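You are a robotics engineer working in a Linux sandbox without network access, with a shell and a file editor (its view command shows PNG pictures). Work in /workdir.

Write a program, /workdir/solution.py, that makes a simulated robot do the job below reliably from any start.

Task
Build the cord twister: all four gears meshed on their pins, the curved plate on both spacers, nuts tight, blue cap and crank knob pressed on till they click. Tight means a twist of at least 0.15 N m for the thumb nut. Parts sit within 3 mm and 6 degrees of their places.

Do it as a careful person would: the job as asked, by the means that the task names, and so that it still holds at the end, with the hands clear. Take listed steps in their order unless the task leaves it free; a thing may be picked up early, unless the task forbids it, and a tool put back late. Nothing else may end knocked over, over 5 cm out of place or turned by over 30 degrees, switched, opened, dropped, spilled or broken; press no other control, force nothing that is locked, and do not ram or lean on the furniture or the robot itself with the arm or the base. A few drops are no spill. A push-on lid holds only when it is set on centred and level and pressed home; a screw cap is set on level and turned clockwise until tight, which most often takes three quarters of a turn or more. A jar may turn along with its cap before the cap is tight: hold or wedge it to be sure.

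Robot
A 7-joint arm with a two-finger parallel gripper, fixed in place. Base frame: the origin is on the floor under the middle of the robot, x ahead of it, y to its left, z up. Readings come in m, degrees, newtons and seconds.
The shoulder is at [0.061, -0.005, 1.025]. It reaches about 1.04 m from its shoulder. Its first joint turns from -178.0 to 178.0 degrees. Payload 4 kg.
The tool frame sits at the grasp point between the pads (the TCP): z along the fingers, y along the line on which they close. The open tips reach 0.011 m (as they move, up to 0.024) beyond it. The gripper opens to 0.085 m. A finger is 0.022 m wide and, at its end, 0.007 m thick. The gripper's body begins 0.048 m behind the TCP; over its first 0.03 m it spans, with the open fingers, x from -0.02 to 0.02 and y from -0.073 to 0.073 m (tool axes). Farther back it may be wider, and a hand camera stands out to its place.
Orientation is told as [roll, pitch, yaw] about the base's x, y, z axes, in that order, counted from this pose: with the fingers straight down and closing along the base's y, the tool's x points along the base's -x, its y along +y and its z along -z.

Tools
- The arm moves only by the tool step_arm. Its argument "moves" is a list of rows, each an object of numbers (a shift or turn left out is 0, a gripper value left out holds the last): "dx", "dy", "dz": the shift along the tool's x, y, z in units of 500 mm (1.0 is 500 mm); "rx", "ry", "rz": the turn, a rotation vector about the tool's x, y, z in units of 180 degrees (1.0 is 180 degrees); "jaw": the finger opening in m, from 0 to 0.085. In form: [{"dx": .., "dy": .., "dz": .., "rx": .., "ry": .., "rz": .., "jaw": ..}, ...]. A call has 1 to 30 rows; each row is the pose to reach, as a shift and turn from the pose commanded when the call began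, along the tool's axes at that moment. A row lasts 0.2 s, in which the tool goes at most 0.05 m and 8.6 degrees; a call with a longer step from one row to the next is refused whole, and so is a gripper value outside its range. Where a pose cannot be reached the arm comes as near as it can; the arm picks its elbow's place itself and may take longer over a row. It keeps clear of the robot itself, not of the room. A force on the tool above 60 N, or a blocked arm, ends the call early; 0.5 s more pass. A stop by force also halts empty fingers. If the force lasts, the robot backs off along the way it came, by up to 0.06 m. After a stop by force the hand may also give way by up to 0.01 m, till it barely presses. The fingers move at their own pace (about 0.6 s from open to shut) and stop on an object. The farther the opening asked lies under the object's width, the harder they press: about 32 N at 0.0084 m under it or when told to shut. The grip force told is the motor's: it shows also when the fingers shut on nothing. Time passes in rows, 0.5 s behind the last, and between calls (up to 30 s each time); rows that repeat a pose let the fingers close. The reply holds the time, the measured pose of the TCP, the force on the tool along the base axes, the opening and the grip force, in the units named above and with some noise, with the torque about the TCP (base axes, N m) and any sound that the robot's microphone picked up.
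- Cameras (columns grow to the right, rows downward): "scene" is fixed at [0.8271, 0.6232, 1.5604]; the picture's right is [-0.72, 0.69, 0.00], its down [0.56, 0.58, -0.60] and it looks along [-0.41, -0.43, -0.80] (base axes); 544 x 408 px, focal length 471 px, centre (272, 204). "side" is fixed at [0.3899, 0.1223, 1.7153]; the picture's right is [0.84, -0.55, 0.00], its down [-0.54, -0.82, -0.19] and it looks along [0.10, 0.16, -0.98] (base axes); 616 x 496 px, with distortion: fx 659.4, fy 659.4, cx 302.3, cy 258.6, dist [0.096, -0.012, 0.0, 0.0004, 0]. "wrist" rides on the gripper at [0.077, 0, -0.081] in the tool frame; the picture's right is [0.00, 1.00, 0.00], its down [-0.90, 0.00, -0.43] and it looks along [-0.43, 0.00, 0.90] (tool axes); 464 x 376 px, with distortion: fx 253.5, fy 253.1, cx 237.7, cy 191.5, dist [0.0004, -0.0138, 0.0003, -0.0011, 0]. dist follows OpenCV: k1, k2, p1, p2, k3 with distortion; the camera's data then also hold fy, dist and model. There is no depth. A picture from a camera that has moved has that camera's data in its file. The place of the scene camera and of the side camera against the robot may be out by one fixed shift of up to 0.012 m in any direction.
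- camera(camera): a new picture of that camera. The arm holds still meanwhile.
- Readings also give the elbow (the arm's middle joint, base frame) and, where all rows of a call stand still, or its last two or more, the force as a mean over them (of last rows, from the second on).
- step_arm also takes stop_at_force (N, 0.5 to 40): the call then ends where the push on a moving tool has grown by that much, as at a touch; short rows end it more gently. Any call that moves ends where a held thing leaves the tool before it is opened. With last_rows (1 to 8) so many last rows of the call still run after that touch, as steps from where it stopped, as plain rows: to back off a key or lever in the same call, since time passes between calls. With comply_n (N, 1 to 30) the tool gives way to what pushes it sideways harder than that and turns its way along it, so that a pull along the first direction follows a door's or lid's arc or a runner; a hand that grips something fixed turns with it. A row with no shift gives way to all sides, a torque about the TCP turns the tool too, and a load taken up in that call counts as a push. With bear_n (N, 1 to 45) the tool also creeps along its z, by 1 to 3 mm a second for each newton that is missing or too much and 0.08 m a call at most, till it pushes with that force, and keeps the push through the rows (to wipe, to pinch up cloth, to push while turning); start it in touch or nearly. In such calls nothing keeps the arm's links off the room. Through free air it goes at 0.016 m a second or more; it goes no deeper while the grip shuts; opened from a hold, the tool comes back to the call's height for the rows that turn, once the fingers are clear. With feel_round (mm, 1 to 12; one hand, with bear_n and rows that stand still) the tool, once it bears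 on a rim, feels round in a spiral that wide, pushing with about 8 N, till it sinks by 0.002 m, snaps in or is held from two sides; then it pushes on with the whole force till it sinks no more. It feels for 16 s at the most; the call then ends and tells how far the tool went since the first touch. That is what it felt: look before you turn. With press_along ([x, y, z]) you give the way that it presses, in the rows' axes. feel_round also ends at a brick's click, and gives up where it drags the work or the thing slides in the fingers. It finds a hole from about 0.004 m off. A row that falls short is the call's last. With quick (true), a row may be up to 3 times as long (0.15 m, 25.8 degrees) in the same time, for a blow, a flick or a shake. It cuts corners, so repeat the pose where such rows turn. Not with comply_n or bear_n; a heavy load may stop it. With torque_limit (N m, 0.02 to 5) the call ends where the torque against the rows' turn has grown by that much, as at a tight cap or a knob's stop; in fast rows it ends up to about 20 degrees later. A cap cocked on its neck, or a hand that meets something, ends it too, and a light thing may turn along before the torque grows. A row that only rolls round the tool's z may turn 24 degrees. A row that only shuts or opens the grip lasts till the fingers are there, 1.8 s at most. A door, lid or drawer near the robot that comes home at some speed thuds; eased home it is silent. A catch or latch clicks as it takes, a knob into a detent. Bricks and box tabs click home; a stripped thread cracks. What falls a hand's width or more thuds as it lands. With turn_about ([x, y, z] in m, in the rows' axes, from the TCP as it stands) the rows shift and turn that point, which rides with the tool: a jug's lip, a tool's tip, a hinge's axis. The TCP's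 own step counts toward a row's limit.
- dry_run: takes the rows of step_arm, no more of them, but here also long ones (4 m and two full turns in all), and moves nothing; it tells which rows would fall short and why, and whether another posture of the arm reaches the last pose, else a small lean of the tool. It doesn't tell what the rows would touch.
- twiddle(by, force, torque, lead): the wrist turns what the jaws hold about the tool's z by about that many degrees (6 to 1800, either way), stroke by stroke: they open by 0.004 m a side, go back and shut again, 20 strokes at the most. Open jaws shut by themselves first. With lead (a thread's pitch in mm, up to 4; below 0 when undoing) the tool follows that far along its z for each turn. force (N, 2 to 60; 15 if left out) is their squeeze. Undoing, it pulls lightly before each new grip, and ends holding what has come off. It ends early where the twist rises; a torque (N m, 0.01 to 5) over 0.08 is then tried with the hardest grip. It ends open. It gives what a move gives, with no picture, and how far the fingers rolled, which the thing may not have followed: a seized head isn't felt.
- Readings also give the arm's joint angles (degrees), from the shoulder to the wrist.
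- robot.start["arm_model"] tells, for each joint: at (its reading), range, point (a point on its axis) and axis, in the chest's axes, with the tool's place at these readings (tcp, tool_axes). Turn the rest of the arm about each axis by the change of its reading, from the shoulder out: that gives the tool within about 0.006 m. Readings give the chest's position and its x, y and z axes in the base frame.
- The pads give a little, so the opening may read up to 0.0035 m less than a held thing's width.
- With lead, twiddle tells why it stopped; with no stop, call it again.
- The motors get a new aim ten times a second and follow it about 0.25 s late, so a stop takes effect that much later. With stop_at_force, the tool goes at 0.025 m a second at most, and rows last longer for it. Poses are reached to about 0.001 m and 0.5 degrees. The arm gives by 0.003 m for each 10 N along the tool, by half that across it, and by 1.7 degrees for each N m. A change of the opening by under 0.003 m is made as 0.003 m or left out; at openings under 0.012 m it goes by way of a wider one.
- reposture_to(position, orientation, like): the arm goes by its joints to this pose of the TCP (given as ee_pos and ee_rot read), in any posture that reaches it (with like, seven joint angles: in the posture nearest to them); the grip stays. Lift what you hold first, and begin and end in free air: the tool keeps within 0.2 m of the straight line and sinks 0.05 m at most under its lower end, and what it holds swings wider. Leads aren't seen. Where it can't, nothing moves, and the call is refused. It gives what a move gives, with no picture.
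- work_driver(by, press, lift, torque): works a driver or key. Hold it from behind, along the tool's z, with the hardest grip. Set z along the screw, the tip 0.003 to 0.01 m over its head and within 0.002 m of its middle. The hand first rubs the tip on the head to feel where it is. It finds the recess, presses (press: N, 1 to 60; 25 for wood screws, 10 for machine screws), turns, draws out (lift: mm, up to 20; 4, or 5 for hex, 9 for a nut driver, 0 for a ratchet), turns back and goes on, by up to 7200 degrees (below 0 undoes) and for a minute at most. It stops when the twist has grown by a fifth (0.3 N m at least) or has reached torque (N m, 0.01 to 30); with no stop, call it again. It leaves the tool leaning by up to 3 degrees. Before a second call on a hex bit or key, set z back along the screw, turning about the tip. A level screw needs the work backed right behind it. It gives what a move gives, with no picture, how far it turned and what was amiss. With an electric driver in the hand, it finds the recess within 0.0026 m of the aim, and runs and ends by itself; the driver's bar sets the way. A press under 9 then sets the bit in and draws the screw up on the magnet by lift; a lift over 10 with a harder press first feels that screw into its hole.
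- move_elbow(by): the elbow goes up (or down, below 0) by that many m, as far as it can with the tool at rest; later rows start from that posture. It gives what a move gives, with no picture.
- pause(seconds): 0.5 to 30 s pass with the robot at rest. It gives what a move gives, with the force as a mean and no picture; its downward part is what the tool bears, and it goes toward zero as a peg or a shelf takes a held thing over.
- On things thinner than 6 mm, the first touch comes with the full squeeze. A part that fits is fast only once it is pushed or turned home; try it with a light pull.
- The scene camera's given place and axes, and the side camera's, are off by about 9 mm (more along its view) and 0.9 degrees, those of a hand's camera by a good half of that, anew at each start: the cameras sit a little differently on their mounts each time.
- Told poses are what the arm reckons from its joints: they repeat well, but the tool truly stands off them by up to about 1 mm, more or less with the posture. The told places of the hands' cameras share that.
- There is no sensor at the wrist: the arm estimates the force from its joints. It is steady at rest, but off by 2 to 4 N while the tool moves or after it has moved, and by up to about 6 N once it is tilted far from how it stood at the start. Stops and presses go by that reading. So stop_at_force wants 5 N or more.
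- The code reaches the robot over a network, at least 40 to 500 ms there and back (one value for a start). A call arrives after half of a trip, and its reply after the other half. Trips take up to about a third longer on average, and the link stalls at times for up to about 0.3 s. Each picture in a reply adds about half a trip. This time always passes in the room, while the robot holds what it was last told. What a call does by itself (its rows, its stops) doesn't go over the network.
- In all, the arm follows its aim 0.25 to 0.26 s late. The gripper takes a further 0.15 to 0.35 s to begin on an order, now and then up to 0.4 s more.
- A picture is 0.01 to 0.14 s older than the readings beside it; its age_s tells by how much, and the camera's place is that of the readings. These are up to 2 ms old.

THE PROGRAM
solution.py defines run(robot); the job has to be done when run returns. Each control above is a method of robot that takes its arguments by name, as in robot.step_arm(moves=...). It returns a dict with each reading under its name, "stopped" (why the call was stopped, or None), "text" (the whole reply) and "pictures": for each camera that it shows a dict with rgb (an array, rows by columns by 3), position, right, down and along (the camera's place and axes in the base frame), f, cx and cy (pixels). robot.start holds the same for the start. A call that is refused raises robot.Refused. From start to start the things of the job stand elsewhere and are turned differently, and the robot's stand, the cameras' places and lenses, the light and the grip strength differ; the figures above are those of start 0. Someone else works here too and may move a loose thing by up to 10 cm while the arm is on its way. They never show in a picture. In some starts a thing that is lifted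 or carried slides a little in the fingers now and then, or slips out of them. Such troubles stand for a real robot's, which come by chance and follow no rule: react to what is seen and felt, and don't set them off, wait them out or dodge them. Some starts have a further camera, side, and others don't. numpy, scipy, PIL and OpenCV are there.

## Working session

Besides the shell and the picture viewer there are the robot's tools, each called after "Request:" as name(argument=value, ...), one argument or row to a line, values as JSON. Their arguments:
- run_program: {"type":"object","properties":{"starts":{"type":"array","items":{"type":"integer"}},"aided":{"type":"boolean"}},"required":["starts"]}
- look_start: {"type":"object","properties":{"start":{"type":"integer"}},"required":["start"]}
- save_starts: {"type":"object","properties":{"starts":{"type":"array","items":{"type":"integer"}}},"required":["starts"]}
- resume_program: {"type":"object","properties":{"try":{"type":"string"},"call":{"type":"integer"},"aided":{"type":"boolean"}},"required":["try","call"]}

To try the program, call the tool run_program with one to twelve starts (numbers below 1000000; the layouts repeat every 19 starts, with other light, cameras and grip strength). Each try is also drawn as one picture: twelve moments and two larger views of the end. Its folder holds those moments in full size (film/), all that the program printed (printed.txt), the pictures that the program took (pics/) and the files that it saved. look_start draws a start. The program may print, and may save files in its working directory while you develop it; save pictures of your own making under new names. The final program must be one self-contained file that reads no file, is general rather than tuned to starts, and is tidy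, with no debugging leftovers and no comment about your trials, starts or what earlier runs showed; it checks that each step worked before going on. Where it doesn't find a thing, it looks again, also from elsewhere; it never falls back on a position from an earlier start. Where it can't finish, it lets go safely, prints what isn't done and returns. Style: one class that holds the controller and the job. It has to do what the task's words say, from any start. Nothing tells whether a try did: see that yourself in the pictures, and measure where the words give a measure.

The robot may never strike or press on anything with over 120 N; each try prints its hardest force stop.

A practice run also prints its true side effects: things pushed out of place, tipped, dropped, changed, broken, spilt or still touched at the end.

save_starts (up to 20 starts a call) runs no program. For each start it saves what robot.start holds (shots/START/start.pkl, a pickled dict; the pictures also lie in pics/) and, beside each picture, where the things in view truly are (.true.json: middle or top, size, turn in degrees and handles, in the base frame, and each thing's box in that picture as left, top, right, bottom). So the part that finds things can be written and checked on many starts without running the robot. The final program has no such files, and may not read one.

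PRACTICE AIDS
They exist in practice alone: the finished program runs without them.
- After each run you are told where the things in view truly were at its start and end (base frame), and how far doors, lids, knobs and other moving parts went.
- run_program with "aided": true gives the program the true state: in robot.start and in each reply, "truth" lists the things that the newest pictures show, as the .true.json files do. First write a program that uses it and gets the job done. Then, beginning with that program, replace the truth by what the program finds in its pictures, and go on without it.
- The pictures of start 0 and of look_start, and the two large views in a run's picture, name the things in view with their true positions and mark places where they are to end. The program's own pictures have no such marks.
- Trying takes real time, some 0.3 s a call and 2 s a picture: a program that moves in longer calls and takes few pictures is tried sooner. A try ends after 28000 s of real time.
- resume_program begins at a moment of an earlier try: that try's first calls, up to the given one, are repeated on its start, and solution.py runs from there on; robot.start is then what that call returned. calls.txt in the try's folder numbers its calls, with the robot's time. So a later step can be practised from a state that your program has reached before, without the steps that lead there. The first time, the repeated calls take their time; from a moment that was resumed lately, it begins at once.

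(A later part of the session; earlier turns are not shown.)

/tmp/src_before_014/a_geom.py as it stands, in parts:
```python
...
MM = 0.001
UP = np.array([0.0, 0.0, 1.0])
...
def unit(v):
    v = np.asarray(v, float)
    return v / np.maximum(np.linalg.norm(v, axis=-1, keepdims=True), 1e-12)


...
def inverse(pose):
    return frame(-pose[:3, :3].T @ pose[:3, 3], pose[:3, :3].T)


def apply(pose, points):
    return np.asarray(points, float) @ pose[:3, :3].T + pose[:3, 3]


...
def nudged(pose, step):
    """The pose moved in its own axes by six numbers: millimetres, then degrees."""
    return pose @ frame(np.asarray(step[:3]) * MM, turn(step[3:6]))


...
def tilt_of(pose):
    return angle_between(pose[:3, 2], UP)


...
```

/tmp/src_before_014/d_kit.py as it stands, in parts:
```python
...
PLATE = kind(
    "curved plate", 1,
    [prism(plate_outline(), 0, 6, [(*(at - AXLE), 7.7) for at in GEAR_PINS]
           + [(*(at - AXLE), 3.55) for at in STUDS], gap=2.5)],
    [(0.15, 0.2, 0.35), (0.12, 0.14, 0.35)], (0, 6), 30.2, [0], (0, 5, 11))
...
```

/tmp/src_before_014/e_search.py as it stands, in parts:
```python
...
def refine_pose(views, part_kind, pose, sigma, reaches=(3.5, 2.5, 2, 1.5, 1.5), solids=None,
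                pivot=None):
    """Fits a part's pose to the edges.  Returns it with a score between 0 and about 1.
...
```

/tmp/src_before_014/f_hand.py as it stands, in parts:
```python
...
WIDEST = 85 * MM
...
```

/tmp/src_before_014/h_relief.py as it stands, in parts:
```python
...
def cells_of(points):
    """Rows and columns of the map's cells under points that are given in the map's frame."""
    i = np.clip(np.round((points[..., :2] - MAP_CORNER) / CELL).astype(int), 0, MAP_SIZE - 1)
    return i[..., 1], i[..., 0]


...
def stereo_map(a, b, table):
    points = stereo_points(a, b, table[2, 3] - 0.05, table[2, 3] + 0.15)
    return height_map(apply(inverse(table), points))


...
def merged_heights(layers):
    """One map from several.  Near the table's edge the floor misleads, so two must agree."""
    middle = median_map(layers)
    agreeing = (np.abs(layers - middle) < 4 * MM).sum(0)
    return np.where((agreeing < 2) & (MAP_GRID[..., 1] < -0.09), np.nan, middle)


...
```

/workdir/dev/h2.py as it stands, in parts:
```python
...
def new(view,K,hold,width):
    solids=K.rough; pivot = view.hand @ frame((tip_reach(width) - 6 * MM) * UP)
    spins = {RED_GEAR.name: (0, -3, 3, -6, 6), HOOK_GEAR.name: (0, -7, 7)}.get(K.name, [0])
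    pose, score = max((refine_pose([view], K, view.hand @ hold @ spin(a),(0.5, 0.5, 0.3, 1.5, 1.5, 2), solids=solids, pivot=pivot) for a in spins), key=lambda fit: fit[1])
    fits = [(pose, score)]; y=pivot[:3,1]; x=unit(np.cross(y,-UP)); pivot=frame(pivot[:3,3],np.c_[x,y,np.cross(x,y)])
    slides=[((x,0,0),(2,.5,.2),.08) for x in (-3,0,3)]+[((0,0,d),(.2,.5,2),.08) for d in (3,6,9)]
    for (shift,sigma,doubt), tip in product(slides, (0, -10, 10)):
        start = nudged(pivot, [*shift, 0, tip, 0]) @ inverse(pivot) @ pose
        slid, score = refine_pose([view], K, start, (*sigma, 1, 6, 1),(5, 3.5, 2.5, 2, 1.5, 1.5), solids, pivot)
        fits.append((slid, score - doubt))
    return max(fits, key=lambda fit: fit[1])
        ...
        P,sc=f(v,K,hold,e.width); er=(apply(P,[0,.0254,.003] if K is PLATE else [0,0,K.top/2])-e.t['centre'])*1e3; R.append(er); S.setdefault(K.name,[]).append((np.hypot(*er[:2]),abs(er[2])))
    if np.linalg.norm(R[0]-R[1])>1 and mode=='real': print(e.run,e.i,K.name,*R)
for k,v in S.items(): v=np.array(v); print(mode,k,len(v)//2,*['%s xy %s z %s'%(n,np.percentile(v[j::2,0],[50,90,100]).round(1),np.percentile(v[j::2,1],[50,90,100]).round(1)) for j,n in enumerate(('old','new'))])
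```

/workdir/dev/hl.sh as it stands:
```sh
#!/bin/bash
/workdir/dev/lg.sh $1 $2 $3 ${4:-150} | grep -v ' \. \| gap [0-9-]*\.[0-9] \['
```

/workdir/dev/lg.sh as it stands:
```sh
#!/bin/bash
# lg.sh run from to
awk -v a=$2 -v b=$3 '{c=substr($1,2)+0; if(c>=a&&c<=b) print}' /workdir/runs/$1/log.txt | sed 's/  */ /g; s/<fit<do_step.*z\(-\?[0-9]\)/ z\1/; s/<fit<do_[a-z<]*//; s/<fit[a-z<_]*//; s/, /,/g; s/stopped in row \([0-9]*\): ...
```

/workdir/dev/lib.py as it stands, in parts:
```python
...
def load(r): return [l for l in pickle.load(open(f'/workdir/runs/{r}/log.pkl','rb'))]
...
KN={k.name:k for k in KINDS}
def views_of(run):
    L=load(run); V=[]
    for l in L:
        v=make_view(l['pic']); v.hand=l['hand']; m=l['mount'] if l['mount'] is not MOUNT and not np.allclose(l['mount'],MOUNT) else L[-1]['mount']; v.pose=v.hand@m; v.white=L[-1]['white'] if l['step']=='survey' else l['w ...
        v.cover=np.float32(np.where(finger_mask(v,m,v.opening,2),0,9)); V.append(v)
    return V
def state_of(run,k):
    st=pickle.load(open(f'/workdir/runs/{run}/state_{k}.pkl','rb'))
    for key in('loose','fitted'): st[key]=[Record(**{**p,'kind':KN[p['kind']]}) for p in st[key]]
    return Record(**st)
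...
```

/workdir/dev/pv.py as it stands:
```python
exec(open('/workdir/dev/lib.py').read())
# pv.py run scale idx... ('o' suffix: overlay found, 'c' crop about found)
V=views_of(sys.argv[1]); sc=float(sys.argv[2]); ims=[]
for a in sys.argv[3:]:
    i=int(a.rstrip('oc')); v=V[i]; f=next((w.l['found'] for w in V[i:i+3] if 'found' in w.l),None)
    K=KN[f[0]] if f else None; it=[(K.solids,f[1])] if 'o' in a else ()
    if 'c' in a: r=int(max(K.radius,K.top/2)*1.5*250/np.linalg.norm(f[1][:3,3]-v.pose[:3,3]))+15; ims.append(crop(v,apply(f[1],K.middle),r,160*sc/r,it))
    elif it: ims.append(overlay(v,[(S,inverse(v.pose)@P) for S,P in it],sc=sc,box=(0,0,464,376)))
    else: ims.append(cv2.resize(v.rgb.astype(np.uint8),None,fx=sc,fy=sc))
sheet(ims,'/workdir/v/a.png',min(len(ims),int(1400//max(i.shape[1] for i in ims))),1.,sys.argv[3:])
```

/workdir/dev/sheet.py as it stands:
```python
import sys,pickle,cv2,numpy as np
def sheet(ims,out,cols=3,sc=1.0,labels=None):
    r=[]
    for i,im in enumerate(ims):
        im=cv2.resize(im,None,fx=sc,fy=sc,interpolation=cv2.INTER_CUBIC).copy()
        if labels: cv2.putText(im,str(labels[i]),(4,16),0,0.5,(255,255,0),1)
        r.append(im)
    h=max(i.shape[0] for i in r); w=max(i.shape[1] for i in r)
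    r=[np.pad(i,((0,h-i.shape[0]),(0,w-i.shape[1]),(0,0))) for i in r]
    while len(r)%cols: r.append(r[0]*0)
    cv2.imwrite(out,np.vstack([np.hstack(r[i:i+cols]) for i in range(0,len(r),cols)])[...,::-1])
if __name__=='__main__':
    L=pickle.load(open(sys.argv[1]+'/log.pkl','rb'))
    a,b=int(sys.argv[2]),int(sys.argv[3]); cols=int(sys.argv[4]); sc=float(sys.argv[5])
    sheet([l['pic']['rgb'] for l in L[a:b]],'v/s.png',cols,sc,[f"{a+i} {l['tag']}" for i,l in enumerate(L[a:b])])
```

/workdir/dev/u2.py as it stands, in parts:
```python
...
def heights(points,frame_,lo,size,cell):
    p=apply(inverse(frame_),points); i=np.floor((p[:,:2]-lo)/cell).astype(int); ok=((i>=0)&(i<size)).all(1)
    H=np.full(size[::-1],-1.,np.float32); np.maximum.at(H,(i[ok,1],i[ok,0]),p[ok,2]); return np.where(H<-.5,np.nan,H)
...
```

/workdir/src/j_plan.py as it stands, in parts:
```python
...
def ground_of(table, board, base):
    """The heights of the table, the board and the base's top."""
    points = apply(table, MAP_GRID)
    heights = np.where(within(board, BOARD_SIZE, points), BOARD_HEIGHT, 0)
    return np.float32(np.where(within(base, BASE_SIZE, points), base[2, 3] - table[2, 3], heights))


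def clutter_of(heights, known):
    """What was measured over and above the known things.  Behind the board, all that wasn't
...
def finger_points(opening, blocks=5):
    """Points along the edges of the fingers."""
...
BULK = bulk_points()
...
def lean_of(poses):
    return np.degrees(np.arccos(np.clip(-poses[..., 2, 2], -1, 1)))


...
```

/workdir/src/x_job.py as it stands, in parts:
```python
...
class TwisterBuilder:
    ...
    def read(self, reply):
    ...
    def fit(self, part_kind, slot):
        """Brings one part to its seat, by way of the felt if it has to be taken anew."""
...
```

View /workdir/runs/016_start207/film.png

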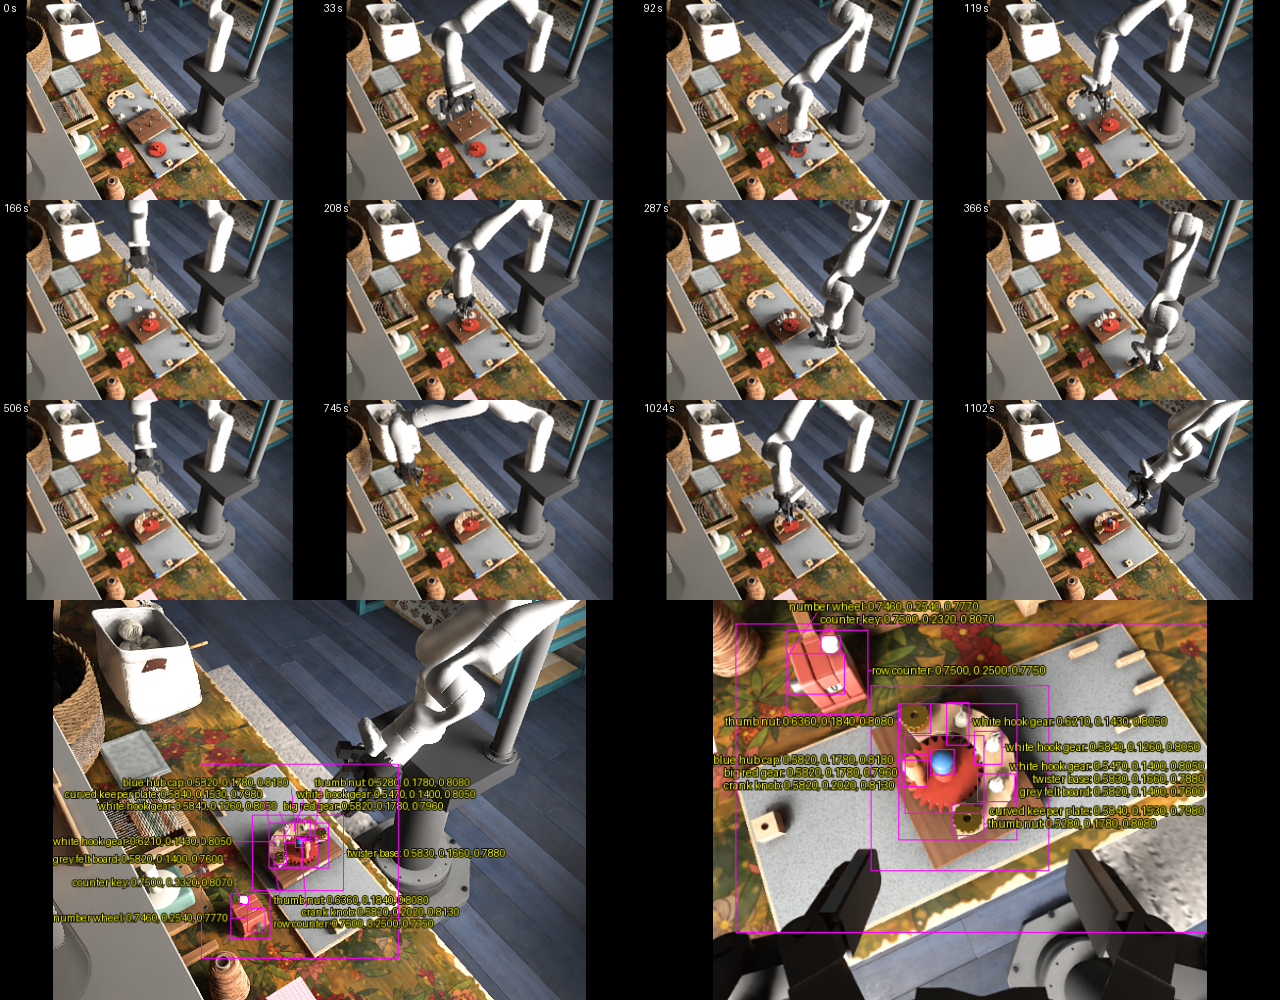

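```bash
cd /workdir; export OMP_NUM_THREADS=1; dev/lg.sh 016_start207 232 244 200; cat > /tmp/t.py <<'E'
exec(open('/workdir/dev/lib.py').read())
L=load('016_start207'); st=state_of('016_start207',5)
for i in (63,64,65,66,67):
    l=L[i]; T=l['tcp']; print(i,l['call'],T[:3,3],'x',T[:3,0],'z',T[:3,2],[t['now'] for t in l['truth'] if t['name']=='winder crank'])
    for nm,P in (('fing',finger_points(WIDEST)),('bulk',BULK)):
        W=apply(T,P); d=np.linalg.norm(W-[.764,.12,.846],axis=1); print('   ',nm,d.min().round(3),P[d.argmin()]*1e3,W[d.argmin()])
g=ground_of(st.table,st.board,st.base); cl=clutter_of(st.heights,g)
r,c=cells_of(apply(inverse(st.table),[.764,.12,.846])); print(r,c,st.table[2,3])
np.set_printoptions(precision=0); print(st.heights[r-16:r+16:2,c-14:c+14:2]*1e3); print(cl[r-16:r+16:2,c-14:c+14:2]*1e3)
E
python3 /tmp/t.py;  python3 dev/pv.py 016_start207 1 64 65 66
```

```text
c232 t380 . fit<do_step<do_step<build z56.9 F [-0.1,-0.4,1.2] w24.1 q [18,50,2,66,-1,63,5] 
c233 t381 . travel<close_views<seen_at z102.8 F [-1.1,-0.6,-1.0] w24.1 q [18,47,2,63,-1,69,5] 
c234 t384 . travel<close_views<seen_at z101.7 F [-1.9,0.0,3.4] w85.3 q [-23,59,-35,61,-6,77,109] 
c235 t386 . travel<close_views<seen_at z48.3 F [-1.9,-1.7,0.6] w85.3 q [-23,63,-34,63,-5,72,112] 
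c237 t388 . close_views<seen_at<seen_at z48.4 F [-2.0,-1.1,1.9] w85.3 q [-18,68,-33,50,-4,79,110] 
c239 t390 . close_views<seen_at<seen_at z47.5 F [-23.6,-0.4,6.0] w83.3 q [-13,73,-33,36,-4,85,108] 
c240 t390 REFIT True [62. 60. 55. 66. 72. 53.] [-0.8 -0.3 0.2] yaw -0.2 phase 0.3
c240 t390 SEEN p66 black spacer 0.70 [0.4 0. 0.1] err [-0.3 -0.3 -0.1] tilt 0/0
c240 t390 ==== STEP curved plate 0 real 721
c241 t392 . travel<close_views<locate z50.5 F [-3.7,-4.6,-5.0] w84.7 q [-12,74,-32,32,-4,88,107] 
c242 t396 . travel<close_views<locate z63.6 F [-0.6,-1.6,-0.2] w85.3 q [9,32,9,106,-9,29,3] 
c244 t398 . close_views<locate<locate z63.5 F [0.1,0.1,0.3] w85.3 q [2,31,8,106,-9,29,8] 
63 227 [0.64 0.18 0.85] x [ 0.93  0.36 -0.  ] z [-0.   -0.01 -1.  ] []
    fing 0.097 [ 13.    72.8  -35.62] [0.67 0.12 0.88]
    bulk 0.109 [102.   26.  -73.3] [0.74 0.2  0.92]
64 236 [0.62 0.09 0.83] x [-0.24  0.75  0.62] z [-0.19  0.59 -0.79] [0.0]
    fing 0.077 [  0.    74.7  -40.22] [0.7  0.09 0.86]
    bulk 0.12 [ -4.08  38.79 -68.  ] [0.67 0.06 0.88]
65 238 [0.66 0.1  0.83] x [-0.24  0.75  0.62] z [-0.19  0.59 -0.79] [0.0]
    fing 0.034 [  0.    72.8  -35.62] [0.74 0.1  0.86]
    bulk 0.08 [ -4.08  38.79 -68.  ] [0.71 0.07 0.88]
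66 240 [0.69 0.12 0.83] x [-0.26  0.75  0.61] z [-0.19  0.58 -0.79] [-35.7]
    fing 0.008 [-13.    67.17 -33.9 ] [0.77 0.11 0.85]
    bulk 0.049 [ -2.51  23.87 -50.  ] [0.73 0.1  0.87]
67 243 [0.56 0.01 0.84] x [ 0.97 -0.06  0.21] z [ 0.21 -0.01 -0.98] [-40.3]
    fing 0.199 [ 11.   -50.     8.28] [0.57 0.06 0.84]
    bulk 0.174 [102.  -26.  -73.3] [0.64 0.04 0.94]
217 255 0.7497969428067488
[[ 1.  1.  1.  1.  1.  1.  1.  1.  1.  1.  0. -0.  0. -0.]
 [ 1.  1.  1.  1.  1.  1.  1.  1.  1.  1. -0. -0. -0.  0.]
 [ 1.  1.  1.  1.  1.  1.  1.  1.  1.  1. -0. -0. -0. -0.]
 [ 1.  2.  1.  1.  1.  1.  1.  1.  2.  2. -0. -0. -0.  0.]
 [ 1.  1.  1.  1.  1.  1. 49. 50.  2.  2. 49. -0. -0.  0.]
 [ 1.  1.  1.  1.  1. 49. 51. 52. 52.  2. 49. -0. -0. -0.]
 [ 1.  1.  1.  1.  1. 49. 51. 52. 52. 50. 97. -0. -0. -0.]
 [ 1.  1.  1.  1.  1. 49. 51. 52. 52. 50.  2.  0.  0. -0.]
 [ 1.  1.  1.  1.  1. 49. 52. 53. 52. 50.  2.  0.  0. -0.]
 [ 1.  1.  1.  1.  1. 50. 51. 53. 51. 50.  1.  1.  0.  0.]
 [ 2.  1.  1.  1.  1. 50. 51.  2. 51. 49.  0.  1.  0.  0.]
 [ 1.  1.  1.  1.  1.  1.  2.  2.  2. 49.  0.  1.  0.  1.]
 [ 1.  1.  1.  1.  1.  1.  1.  1.  1. 45. -0.  0.  1.  1.]
 [ 2.  1.  1.  1.  1.  1.  1.  1.  1. 88.  0.  0.  1.  1.]
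 [ 2.  2.  1.  1.  1.  1.  1.  1.  1.  1.  0.  1.  2.  2.]
 [ 2.  2.  1.  1.  1.  1.  1.  1.  1.  1.  1.  1.  2.  2.]]
[[ 0.  0.  0.  0.  0.  0.  0.  0.  0.  0.  0.  0.  0.  0.]
 [ 0.  0.  0.  0.  0.  0.  0.  0.  0.  0.  0.  0.  0.  0.]
 [ 0.  0.  0.  0.  0.  0.  0.  0.  0.  0.  0.  0.  0.  0.]
 [ 0.  0.  0.  0.  0.  0.  0.  0.  0.  0.  0.  0.  0.  0.]
 [ 0.  0.  0.  0.  0.  0. 49. 50.  0.  0.  0.  0.  0.  0.]
 [ 0.  0.  0.  0.  0. 49. 51. 52. 51.  0.  0.  0.  0.  0.]
 [ 0.  0.  0.  0.  0. 49. 51. 52. 52. 50. 49.  0.  0.  0.]
 [ 0.  0.  0.  0.  0. 49. 51. 52. 52. 50.  0.  0.  0.  0.]
 [ 0.  0.  0.  0.  0. 49. 52. 52. 52. 50.  0.  0.  0.  0.]
 [ 0.  0.  0.  0.  0. 50. 51. 53. 51. 50.  0.  0.  0.  0.]
 [ 0.  0.  0.  0.  0. 50. 50.  0. 51. 49.  0.  0.  0.  0.]
 [ 0.  0.  0.  0.  0.  0.  0.  0.  0.  0.  0.  0.  0.  0.]
 [ 0.  0.  0.  0.  0.  0.  0.  0.  0.  0.  0.  0.  0.  0.]
 [ 0.  0.  0.  0.  0.  0.  0.  0.  0.  0.  0.  0.  0.  0.]
 [ 0.  0.  0.  0.  0.  0.  0.  0.  0.  0.  0.  0.  0.  0.]
 [ 0.  0.  0.  0.  0.  0.  0.  0.  0.  0.  0.  0.  0.  0.]]
```

View /workdir/v/a.png

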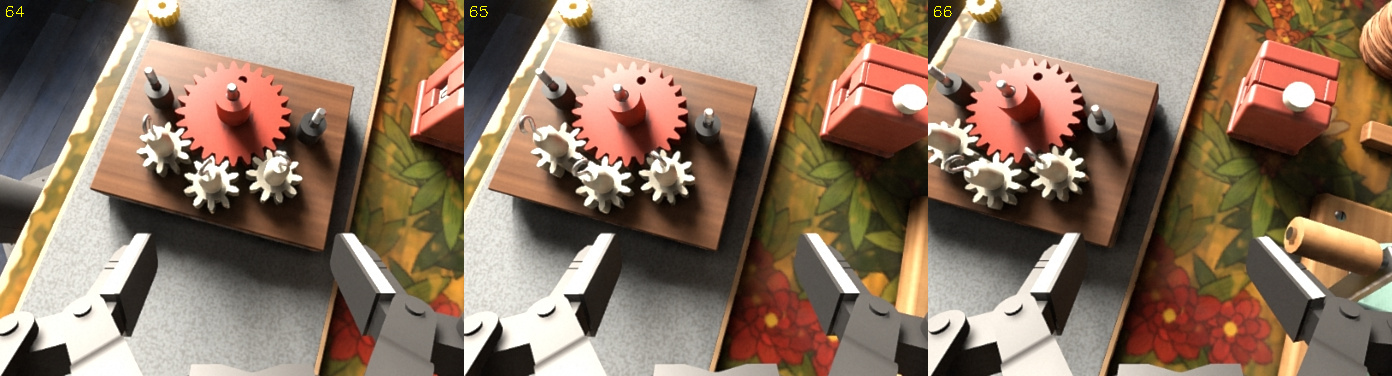

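```bash
cd /workdir; export OMP_NUM_THREADS=1; cat > dev/o1.py <<'E'
exec(open('/workdir/dev/lib.py').read())
import os
def layers_of(run):
    f=f'/tmp/layers_{run}.pkl'
    if os.path.exists(f): return pickle.load(open(f,'rb'))
    V=views_of(run); st=state_of(run,0); S=[v for v in V if v.l['tag']=='sweep' and v.l['step']=='survey'][-13:]
    L=np.array([stereo_map(a,b,st.table) for a,b in zip(S,S[1:])]); pickle.dump(L,open(f,'wb')); return L
def col(h): 
    im=cv2.applyColorMap(np.uint8(np.clip(np.nan_to_num(h)/.15,0,1)**.6*255),cv2.COLORMAP_TURBO)[...,::-1].copy(); im[np.isnan(h)]=128; return np.ascontiguousarray(im[::-1])
if __name__=='__main__':
  ims=[]
  for run in sys.argv[1:]:
    L=layers_of(run); st=state_of(run,0)
    S=np.sort(np.nan_to_num(L,nan=-1),0)
    ims+=[col(merged_heights(L)),col(np.where(S[-1]<-.5,np.nan,S[-1])),col(np.where(S[-2]<-.5,np.nan,S[-2]))]
  sheet(ims,'/workdir/v/a.png',3,.95,['']*len(ims))
E
python3 dev/o1.py 016_start207 016_start199 016_start205 016_start190
```

```text
(no output)
```

View /workdir/v/a.png

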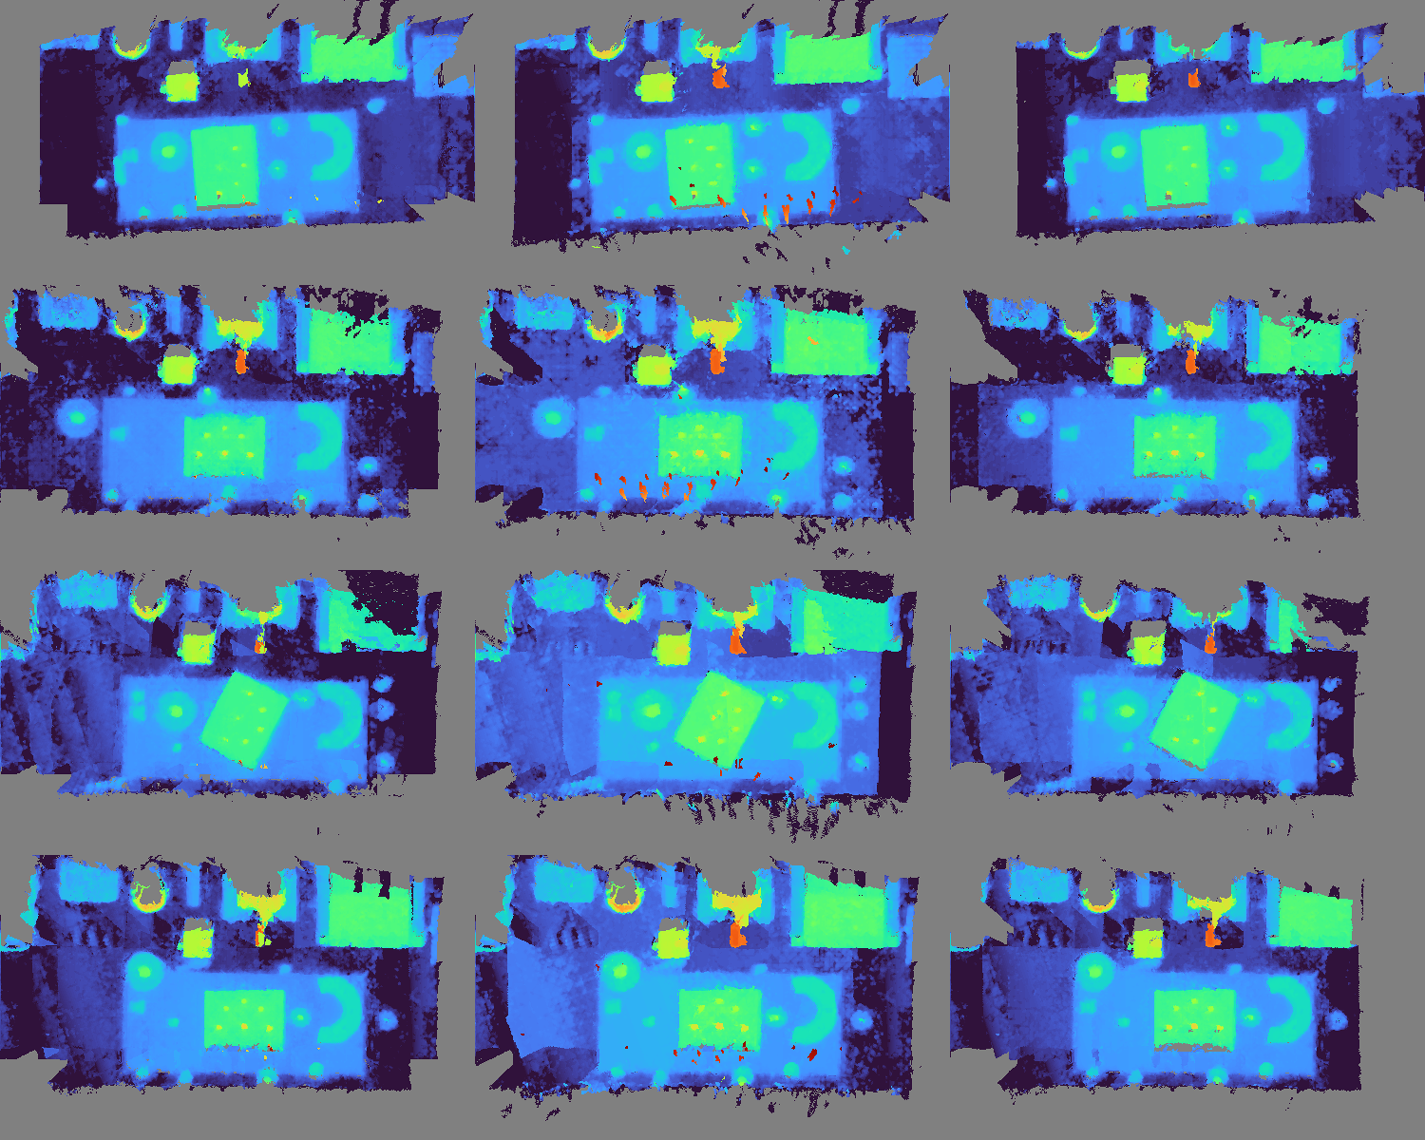

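```bash
cd /workdir; export OMP_NUM_THREADS=1; cp -r src /tmp/src_before_017; cat dev/h1.py; cat > /tmp/t.py <<'E'
exec(open('/workdir/dev/lib.py').read())
E=pickle.load(open('/workdir/dev/holds.pkl','rb')); print(len(E)); A=[]
for e in E:
    e=Record(**e); K=KN[e.K]; v=Record(**e.v); P=v.hand@e.hold
    er=(np.array(e.t['centre'])-apply(P,[0,.0254,.003] if K is PLATE else [0,0,K.top/2]))*1e3
    y=v.hand[:3,1]; x=unit(np.cross(y,-UP)); d=np.array([er@x,er@y,er[2]]); A.append(d)
    if np.abs(d).max()>1.8 or abs(tilt_of(P)-e.t['tilt'])>4: print(e.run[4:],e.i,K.name[-6:],d.round(1),'lean %d'%lean_of(v.hand),'tilt %d/%d'%(tilt_of(P),e.t['tilt']))
A=np.array(A); print(np.median(A,0),A.std(0))
E
python3 /tmp/t.py
```

```text
# collects the in-hand pictures
exec(open('/workdir/dev/lib.py').read())
out=[]
for r in sorted(sum([glob.glob(f'/workdir/runs/{p}_start*') for p in sys.argv[1:]],[])):
    run=r.split('/')[-1]; V=views_of(run); last=None
    for i,v in enumerate(V):
        l=v.l
        if l['tag'] in('start_on','set_down') and l['held'] and 'found' in l and V[i-1].l['tag']=='last_look_at':
            K=KN[l['held'][0]]; T=[t for t in l['truth'] or [] if 'centre' in t and kind_of(t['name']) is K]
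            if not T: continue
            c=apply(l['found'][1],K.middle); t=min(T,key=lambda t:np.linalg.norm(c-t['centre']))
            built=[Record(kind=KN[n],pose=l['base']@seat_of(KN[n],s,l['phase'])) for n,s in l['fitted']]; w=covered(v,built)
            out.append(dict(run=run,i=i,K=K.name,hold=l['held'][1],width=l['held'][2],t=t,v={**vars(w),'l':None,'rgb':w.rgb.astype(np.uint8),'cover':w.cover.astype(np.float16)}))
pickle.dump(out,open('/workdir/dev/holds.pkl','wb')); print(len(out))
138
start190 110 mb nut [-1.4  0.1 -2.2] lean 0 tilt 0/1
start191 39 k gear [ 2.1 -0.3 -0.2] lean 0 tilt 0/0
start191 55 spacer [ 1.8  0.7 -0.5] lean 9 tilt 0/0
start191 79 mb nut [-1.8 -0.8  0. ] lean 60 tilt 0/1
start191 84 mb nut [ 1.8 -0.   0.2] lean 0 tilt 0/1
start194 55 k gear [-0.8  0.6 -2. ] lean 0 tilt 0/0
start196 120 ub cap [-1.7  0.7  0.6] lean 30 tilt 89/94
start197 23 d gear [ 1.  -0.3  1.9] lean 0 tilt 0/1
start198 39 k gear [ 0.5 -0.3 -1.8] lean 0 tilt 0/0
start198 119 k knob [-0.  -0.1 -2.2] lean 8 tilt 89/90
start199 72 spacer [ 0.3 -0.7  2.1] lean 0 tilt 0/1
start205 23 d gear [ 0.2 -0.1 -1.9] lean 0 tilt 0/1
start205 55 k gear [-0.5  0.2 -2.4] lean 9 tilt 0/1
start205 63 k gear [ 0.3  0.5 -2. ] lean 0 tilt 0/0
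start205 100 mb nut [ 0.8  0.3 -1.4] lean 0 tilt 0/6
start205 121 mb nut [ 0.4 -0.1  3. ] lean 20 tilt 0/0
start206 91 mb nut [-2.9  0.6 -1.9] lean 10 tilt 0/3
start208 129 mb nut [-0.6 -0.5  2.4] lean 53 tilt 0/1
[ 0.   -0.05 -0.17] [0.78 0.47 0.92]
```

```bash
cd /workdir; export OMP_NUM_THREADS=1; python3 - <<'E'
s=open('dev/h2.py').read()
a=s.index("    slides=["); b=s.index("E=pickle.load")
s=s[:a]+'''    slides=[((x,0,0),(2,.5,.2)) for x in (-3,0,3)]+[((0,0,d),(.2,.5,2)) for d in (3,6)]
    for (shift,sigma), tip in product(slides, (0, -10, 10)):
        start = nudged(pivot, [*shift, 0, tip, 0]) @ inverse(pivot) @ pose
        slid, score = refine_pose([view], K, start, (*sigma, 1, 6, 1),(5, 3.5, 2.5, 2, 1.5, 1.5), solids, pivot)
        far=np.linalg.norm(apply(slid,K.middle)-apply(pose,K.middle))
        fits.append((slid, score - .06 - .012*far/MM))
    best=max(fits, key=lambda fit: fit[1]); global SL; SL=(best is not fits[0], fits[0][1], best[1], np.linalg.norm(apply(best[0],K.middle)-apply(view.hand@hold,K.middle))/MM)
    return best
'''+s[b:]
s=s.replace("if np.linalg.norm(R[0]-R[1])>1 and mode=='real': print(e.run,e.i,K.name,*R)","if (np.linalg.norm(R[0]-R[1])>1 or SL[0]) and mode=='real': print(e.run,e.i,K.name,*R,np.array(SL))")
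open('dev/h2.py','w').write(s)
E
(python3 dev/h2.py real 1 > /tmp/h_real.txt &  python3 dev/h2.py drop 2 > /tmp/h_drop.txt; wait); cat /tmp/h_real.txt /tmp/h_drop.txt
```

```text
016_start194 87 curved plate [-0.59 -0.76  0.28] [-0.6  -0.73  0.31] [1.   0.25 0.47 2.85]
016_start205 79 black spacer [ 0.96  0.51 -1.68] [ 0.54  0.56 -0.63] [1.   0.6  0.61 2.25]
016_start205 100 thumb nut [-0.51  2.57 -3.41] [ 0.32  0.35 -0.42] [1.   0.3  0.49 1.84]
016_start206 91 thumb nut [-1.07  0.44 -3.81] [1.94 1.26 1.91] [0.   0.56 0.56 0.69]
016_start206 103 blue hub cap [-1.32  0.03 -2.26] [-0.25  0.86 -0.29] [0.   0.76 0.76 0.18]
016_start208 154 crank knob [ 2.86 -0.27  1.64] [0.08 0.22 0.41] [0.   0.57 0.57 0.31]
real big red gear 12 old xy [0.6 1.  1.2] z [0.3 1.5 1.6] new xy [0.6 1.  1.2] z [0.3 1.4 1.7]
real white hook gear 36 old xy [0.6 1.2 2. ] z [0.6 1.6 2.3] new xy [0.6 1.2 2. ] z [0.7 1.7 2.3]
real black spacer 26 old xy [0.7 1.1 2.1] z [0.5 1.3 2. ] new xy [0.7 1.1 2.1] z [0.5 1.2 2. ]
real curved plate 11 old xy [0.8 1.  1.1] z [0.5 0.9 1.2] new xy [0.8 1.  1.1] z [0.5 0.9 1.2]
real thumb nut 26 old xy [0.9 1.7 2.6] z [0.5 2.6 3.8] new xy [0.8 1.7 2.3] z [0.4 2.  3. ]
real blue hub cap 12 old xy [0.9 1.3 1.3] z [0.7 1.  2.3] new xy [0.8 1.1 1.3] z [0.6 0.9 1. ]
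real crank knob 15 old xy [0.7 1.8 2.9] z [0.4 1.7 2. ] new xy [0.8 1.3 2.1] z [0.4 1.4 2.2]
drop big red gear 5 old xy [0.8 2.2 2.8] z [0.8 2.7 3.6] new xy [0.6 1.  1.3] z [0.5 1.2 1.4]
drop white hook gear 19 old xy [1.  2.5 3.2] z [0.6 3.2 6. ] new xy [0.8 2.2 2.9] z [1.  5.6 6.3]
drop black spacer 13 old xy [1.  1.4 3.1] z [0.9 1.8 2.9] new xy [0.9 2.2 2.5] z [0.5 1.2 2. ]
drop thumb nut 13 old xy [1.7 2.4 2.5] z [1.7 2.6 2.9] new xy [0.7 1.9 2.4] z [0.9 2.1 2.2]
drop blue hub cap 7 old xy [1.3 1.7 2.1] z [1.5 2.  2.4] new xy [0.9 1.9 3.1] z [1.1 3.1 3.9]
drop curved plate 5 old xy [0.8 1.1 1.1] z [0.6 1.1 1.3] new xy [0.8 1.1 1.1] z [0.6 1.1 1.3]
drop crank knob 7 old xy [1.9 4.4 5.7] z [0.3 3.5 5.8] new xy [1.  2.  2.3] z [0.3 1.9 4.1]
```

```bash
cd /workdir; for r in runs/016_start*; do echo -n "${r: -3}: "; awk '/STEP thumb nut/{on=1; printf " | "} /STEP blue/{on=0} on&&/\. (wiggle|rest_nut|release|start_on)/{split($4,a,"<"); if(a[1]=="wiggle") printf "W "; } on&&/ gap [0-9-]+\.[0-9] \[/{g=$4; if (g!=last) printf "%s ",g; last=g} on&&/SEEN/{printf "S%s ", $7}' $r/log.txt; echo; done; dev/lg.sh 016_start190 335 365 170
```

```text
190:  | 5.2 S0.88 S0.62  | 12.2 W 8.0 W W 7.9 W S0.94 S0.81 
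191:  | 6.6 5.5 S0.87 S0.55  | 6.3 S0.70 S0.63 
192:  | 7.0 4.8 S0.75 S0.63  | 5.1 5.9 S0.87 S0.86 
194:  | 5.7 S0.85 S0.57  | 5.6 S0.79 S0.83 
196:  | 6.3 5.1 S0.89 S0.59  | 5.7 5.6 S0.76 S0.60 
197:  | 6.4 5.6 S0.88 S0.87  | 5.8 4.5 S0.94 S0.89 
198:  | 6.3 S0.91 S0.59  | 6.2 S0.86 S0.83 
199: 
205:  | 6.8 6.7 S0.09 7.0 5.5 3.4 3.3 S0.85 S0.82  | 
206:  | 5.1 S0.83 S0.61  | 6.2 5.5 5.0 4.6 S0.78 S0.53 
207:  | 5.6 S0.83 S0.83  | 5.4 S0.87 S0.90 
208:  | 9.4 W 6.3 5.5 S0.59 S0.59  | 5.7 S0.92 S0.90 
c336 t520 . reach_for<pick<pick z21.8 F [1.3,0.8,0.9] w41.4 q [19,65,-4,40,3,73,22] 
c337 t521 . reach_for<pick<pick z8.0 F [-0.6,0.6,0.3] w41.4 q [19,66,-4,41,4,72,23] 
c338 t523 . set_jaw<pick<pick z8.2 F [-0.7,0.6,0.4] w31.9 q [19,66,-4,41,4,72,23] 
c339 t524 . pick<pick z22.3 F [-0.5,0.2,-0.5] w31.9 q [19,65,-4,40,4,73,23] 
c339 t524 PICK p89 0.87 moved [-0.3 -0.1 -0.3] err [-0.2 0.4 -0.5] tilt 0/0 yaw 0.2 w 31.9 miss [ 0.3 0.1 -0.7] [-0. 0.1 -0.2]
c340 t525 . travel<start_on z92.6 F [1.4,0.2,-0.5] w31.9 q [19,62,-4,34,3,83,23] 
c341 t528 . travel<start_on z91.1 F [0.8,0.2,0.3] w31.9 q [32,56,-21,50,18,75,85] 
c342 t529 . travel<start_on z79.2 F [1.1,-1.1,0.1] w31.9 q [32,56,-21,52,18,73,85] 
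c343 t529 HOLD p90 0.59 slid 0.52 [0.3 0.8 0. ] [ 0.2 -0.2 0. ] err [-0.4 0.1 -0.6] tilt 0/0 yaw 0.2
c343 t529 REFIT True [86. 73.] [ 0.1 -0.2 0.1] yaw 0.1 phase -0.2
c344 t530 . start_on z70.5 F [0.1,-1.2,-0.6] w31.9 q [31,57,-21,53,18,72,86] 
c345 t531 . start_on z66.6 F [0.8,-0.5,0.1] w31.9 q [31,57,-21,54,18,71,85] 
c345 t531 gap 29.6 [0.4 0.2]
c345 t531 gap 29.6 [0.4 0.2]
c346 t534 . lower z36.4 F [-0.9,-0.8,0.2] w31.9 q [31,59,-20,55,19,67,84] 
c346 t534 gap -0.4 [-0.1 0.1]
c347 t536 . set_jaw<release z36.9 F [-0.9,-0.1,1.5] w39.9 q [31,59,-20,55,19,68,84] 
c348 t538 . fit<do_step<do_step<build z66.1 F [0.0,0.8,0.6] w39.9 q [31,57,-21,53,18,71,85] 
c349 t539 . travel<close_views<seen_at z160.5 F [1.3,-0.2,-0.3] w39.9 q [32,53,-21,44,17,84,87] 
c350 t545 . reposture<travel<close_views<seen_at<see z160.7 F [0.6,-0.7,0.4] w39.9 q [60,16,15,124,0,1,-7] 
c351 t546 . travel<close_views<seen_at z161.2 F [-0.4,0.0,0.1] w85.1 q [60,16,15,124,0,1,-7] 
c352 t549 . travel<close_views<seen_at z59.1 F [0.5,-0.8,-0.1] w85.1 q [58,32,14,130,5,-19,-14] 
c354 t550 . close_views<seen_at<seen_at z58.4 F [0.7,-1.0,-0.6] w85.1 q [46,31,9,131,13,-20,-15] 
c356 t551 . close_views<seen_at<seen_at z58.1 F [-1.0,-0.4,-0.5] w85.1 q [34,31,5,130,22,-21,-15] 
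c357 t551 REFIT True [67. 62. 62. 70. 75. 67.] [-0.2 0.1 -0. ] yaw -0.3 phase 0.2
c357 t551 SEEN p93 curved plate 0.73 [ 0.3 0.2 -0.4] err [-0. -0.2 -0.9] tilt 3/3 yaw -0.0
c357 t551 ==== STEP thumb nut 0 real 1074
c358 t554 . travel<close_views<locate z150.8 F [-0.7,0.5,-1.3] w85.1 q [20,18,-13,124,29,0,-22] 
c359 t558 . reposture<travel<close_views<locate<loca z151.1 F [0.6,-0.6,-0.4] w85.1 q [29,22,2,102,0,43,-6] 
c360 t558 . travel<close_views<locate z150.0 F [0.7,-0.2,0.4] w85.1 q [29,22,2,102,0,43,-6] 
c361 t560 . travel<close_views<locate z61.3 F [0.9,0.0,-0.4] w85.1 q [29,31,1,108,0,28,-6] 
c363 t561 . close_views<locate<locate z61.5 F [1.2,-0.7,0.4] w85.1 q [22,30,0,109,0,27,0] 
c365 t562 . close_views<locate<locate z61.2 F [0.0,0.2,0.0] w85.1 q [14,31,-2,108,0,27,6] 
```

```bash
cd /workdir; cat runs/016_start190/printed.txt runs/016_start208/printed.txt; dev/hl.sh 016_start190 470 900 170 | grep -v "REFIT\|STOCK" | head -50; dev/hl.sh 016_start208 30 200 170 | grep -v REFIT | grep -B4 -A8 RECOVER
```

```text
black spacer: the black spacer didn't go down
crank knob: the crank knob slipped out of the fingers
crank knob: the crank knob slipped out of the fingers
The cord twister is built.
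white hook gear: the white hook gear is no longer there
white hook gear: no white hook gear was found that can be taken
The cord twister is built.
c471 t1084 SEEN p117 thumb nut 0.81 [-0.3 -0.4 -0.7] err [ 0.2 -0. -1.4] tilt 3/0
c471 t1084 ==== STEP blue hub cap 0 real 2110
c480 t1095 LOCATE p119 blue hub cap 0.95 merit 1.55 err [ 0.1 -0.3 -0.3] tilt 0/0
c480 t1095 PLAN 1.00 0/28 > 0/6 gap 11.00 fit t0 w19
c488 t1105 PICK p121 0.95 moved [-0. -0.4 0. ] err [ 0.1 -0.7 -0.3] tilt 0/0 w 18.6 miss [ 1. -0.2 0.2] [ 0. -0.2 0.3]
c492 t1110 HOLD p122 0.70 slid 0.63 [-0.1 0.2 0.1] [-0. 0.6 -0.1] err [-0.4 -0.9 -0.8] tilt 1/0
c512 t1138 SEEN p125 blue hub cap 0.66 [ 0.2 -0.2 0.4] err [-0. 0.5 -0.4] tilt 1/0
c512 t1138 ==== STEP crank knob 0 real 2195
c521 t1154 LOCATE p127 crank knob 0.83 merit 1.28 err [-0.5 0. 0.8] tilt 90/90
c521 t1154 PLAN 6.03 6/-4 > 6/-16 gap 8.00 stage t89 w60
c528 t1166 PICK p129 0.90 moved [ 0.4 -0.2 -0. ] err [-0.2 -0.3 0.8] tilt 90/90 w 43.3 miss [-0.3 0. 0.4] [ 0.2 -0.4 0.2]
c528 t1166 #### RECOVER 1
c561 t1198 LOCATE p144 crank knob 0.63 merit 1.00 err [0.5 0. 1.7] tilt 99/99
c561 t1198 PLAN 3.02 5/47 > 15/-87 gap 8.00 stage t90 w10
c569 t1210 PICK p146 0.78 moved [-0.3 0.8 -0. ] err [0.3 0.8 1.6] tilt 99/99 w 10.6 miss [ 0.4 -0.7 -0.3] [-0.2 0.1 -0. ]
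c572 t1217 #### RECOVER 2
c606 t1250 LOCATE p161 crank knob 0.83 merit 1.36 err [-0.5 0.2 -0.2] tilt 90/90
c606 t1250 PLAN 2.33 36/73 > -52/-132 gap 11.00 fit t0 w17
c613 t1260 PICK p163 0.80 moved [0.2 0. 0. ] err [-0.4 0.3 -0.2] tilt 90/90 w 16.7 miss [-0.5 0.4 -0.3] [-0. -0.2 0.1]
c618 t1268 HOLD p164 0.70 slid 0.63 [0.3 0.3 0. ] [ 0.2 0.2 -0.9] err [ 0.1 -0. -0.3] tilt 1/1
c624 t1279 HOLD p165 0.69 slid 0.62 [-0. 0.1 -0.1] [-0.1 -0.3 0.2] err [-0.3 -0. 0. ] tilt 0/0
c646 t1310 SEEN p168 crank knob 0.48 [-0.4 -0.3 -0. ] err [-0. 0.6 -0.4] tilt 0/0
c647 t1313 END real 2429
c68 t109 ==== STEP white hook gear 0 real 225
c76 t118 LOCATE p28 white hook gear 0.76 merit 1.37 err [-0.2 -0.1 -0.4] tilt 22/22 yaw -1.9
c76 t118 PLAN 1.40 -2/14 > 19/-74 gap 11.00 fit t0 w14
c79 t123 PICK p30 0.15 moved [ 0.2 0.9 -0. ] err [-48.3 -38.9 4.6] tilt 22/0 yaw -6.9 w 25.2 miss [0. 0. 0.] [0. 0. 0.]
c79 t123 #### RECOVER 1
c106 t149 STOCK acer:70/100@351,371 acer:72/88@267,451 nut:72/85@424,281 cap:66/88@297,547 knob:61/85@401,664 gear:53/72@527,153 nut:45/77@611,375 late:41/80@669,206 gear
c112 t171 LOCATE p45 white hook gear 0.73 merit 1.26 err [-0.2 0. 1.1] tilt 27/28 yaw -1.0
c112 t171 PLAN 1.34 -17/-152 > 9/-15 gap 11.00 fit t0 w14
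c120 t186 PICK p47 0.73 moved [-0.7 -0.6 -0. ] err [-1. -0.5 1.1] tilt 27/28 yaw -1.3 w 13.6 miss [ 0. -0.1 0.2] [-0. -0.3 0.2]
c124 t193 HOLD p48 0.56 slid 0.49 [-0.1 0.1 0.1] [ 0. -0.7 0.1] err [ 0.3 -0.5 1.3] tilt 1/1 yaw 0.3
c140 t222 SEEN p51 white hook gear 0.79 [ 0.3 -0.1 1.1] err [ 0.2 -0.4 0.3] tilt 0/0 yaw -0.2
c140 t222 ==== STEP white hook gear 1 real 418
c149 t235 LOCATE p53 white hook gear 0.76 merit 1.21 err [ 0.4 -1. 0.7] tilt 0/0 yaw 0.1
--
c161 t256 HOLD p56 0.50 slid 0.42 [-0.4 0. -0.2] [ 0.3 -0.4 0.5] err [ 0.8 -0.4 0.4] tilt 1/1 yaw 0.1
c177 t282 SEEN p59 white hook gear 0.75 [ 0.1 -0. 1.3] err [-0.2 -0.3 0.6] tilt 1/0 yaw 0.2
c177 t282 ==== STEP white hook gear 2 real 531
c186 t295 LOCATE p61 white hook gear 0.17 merit 0.85 err [-194.8 138.9 -23.5] tilt 0/0 yaw 16.4
c186 t295 #### RECOVER 1
```

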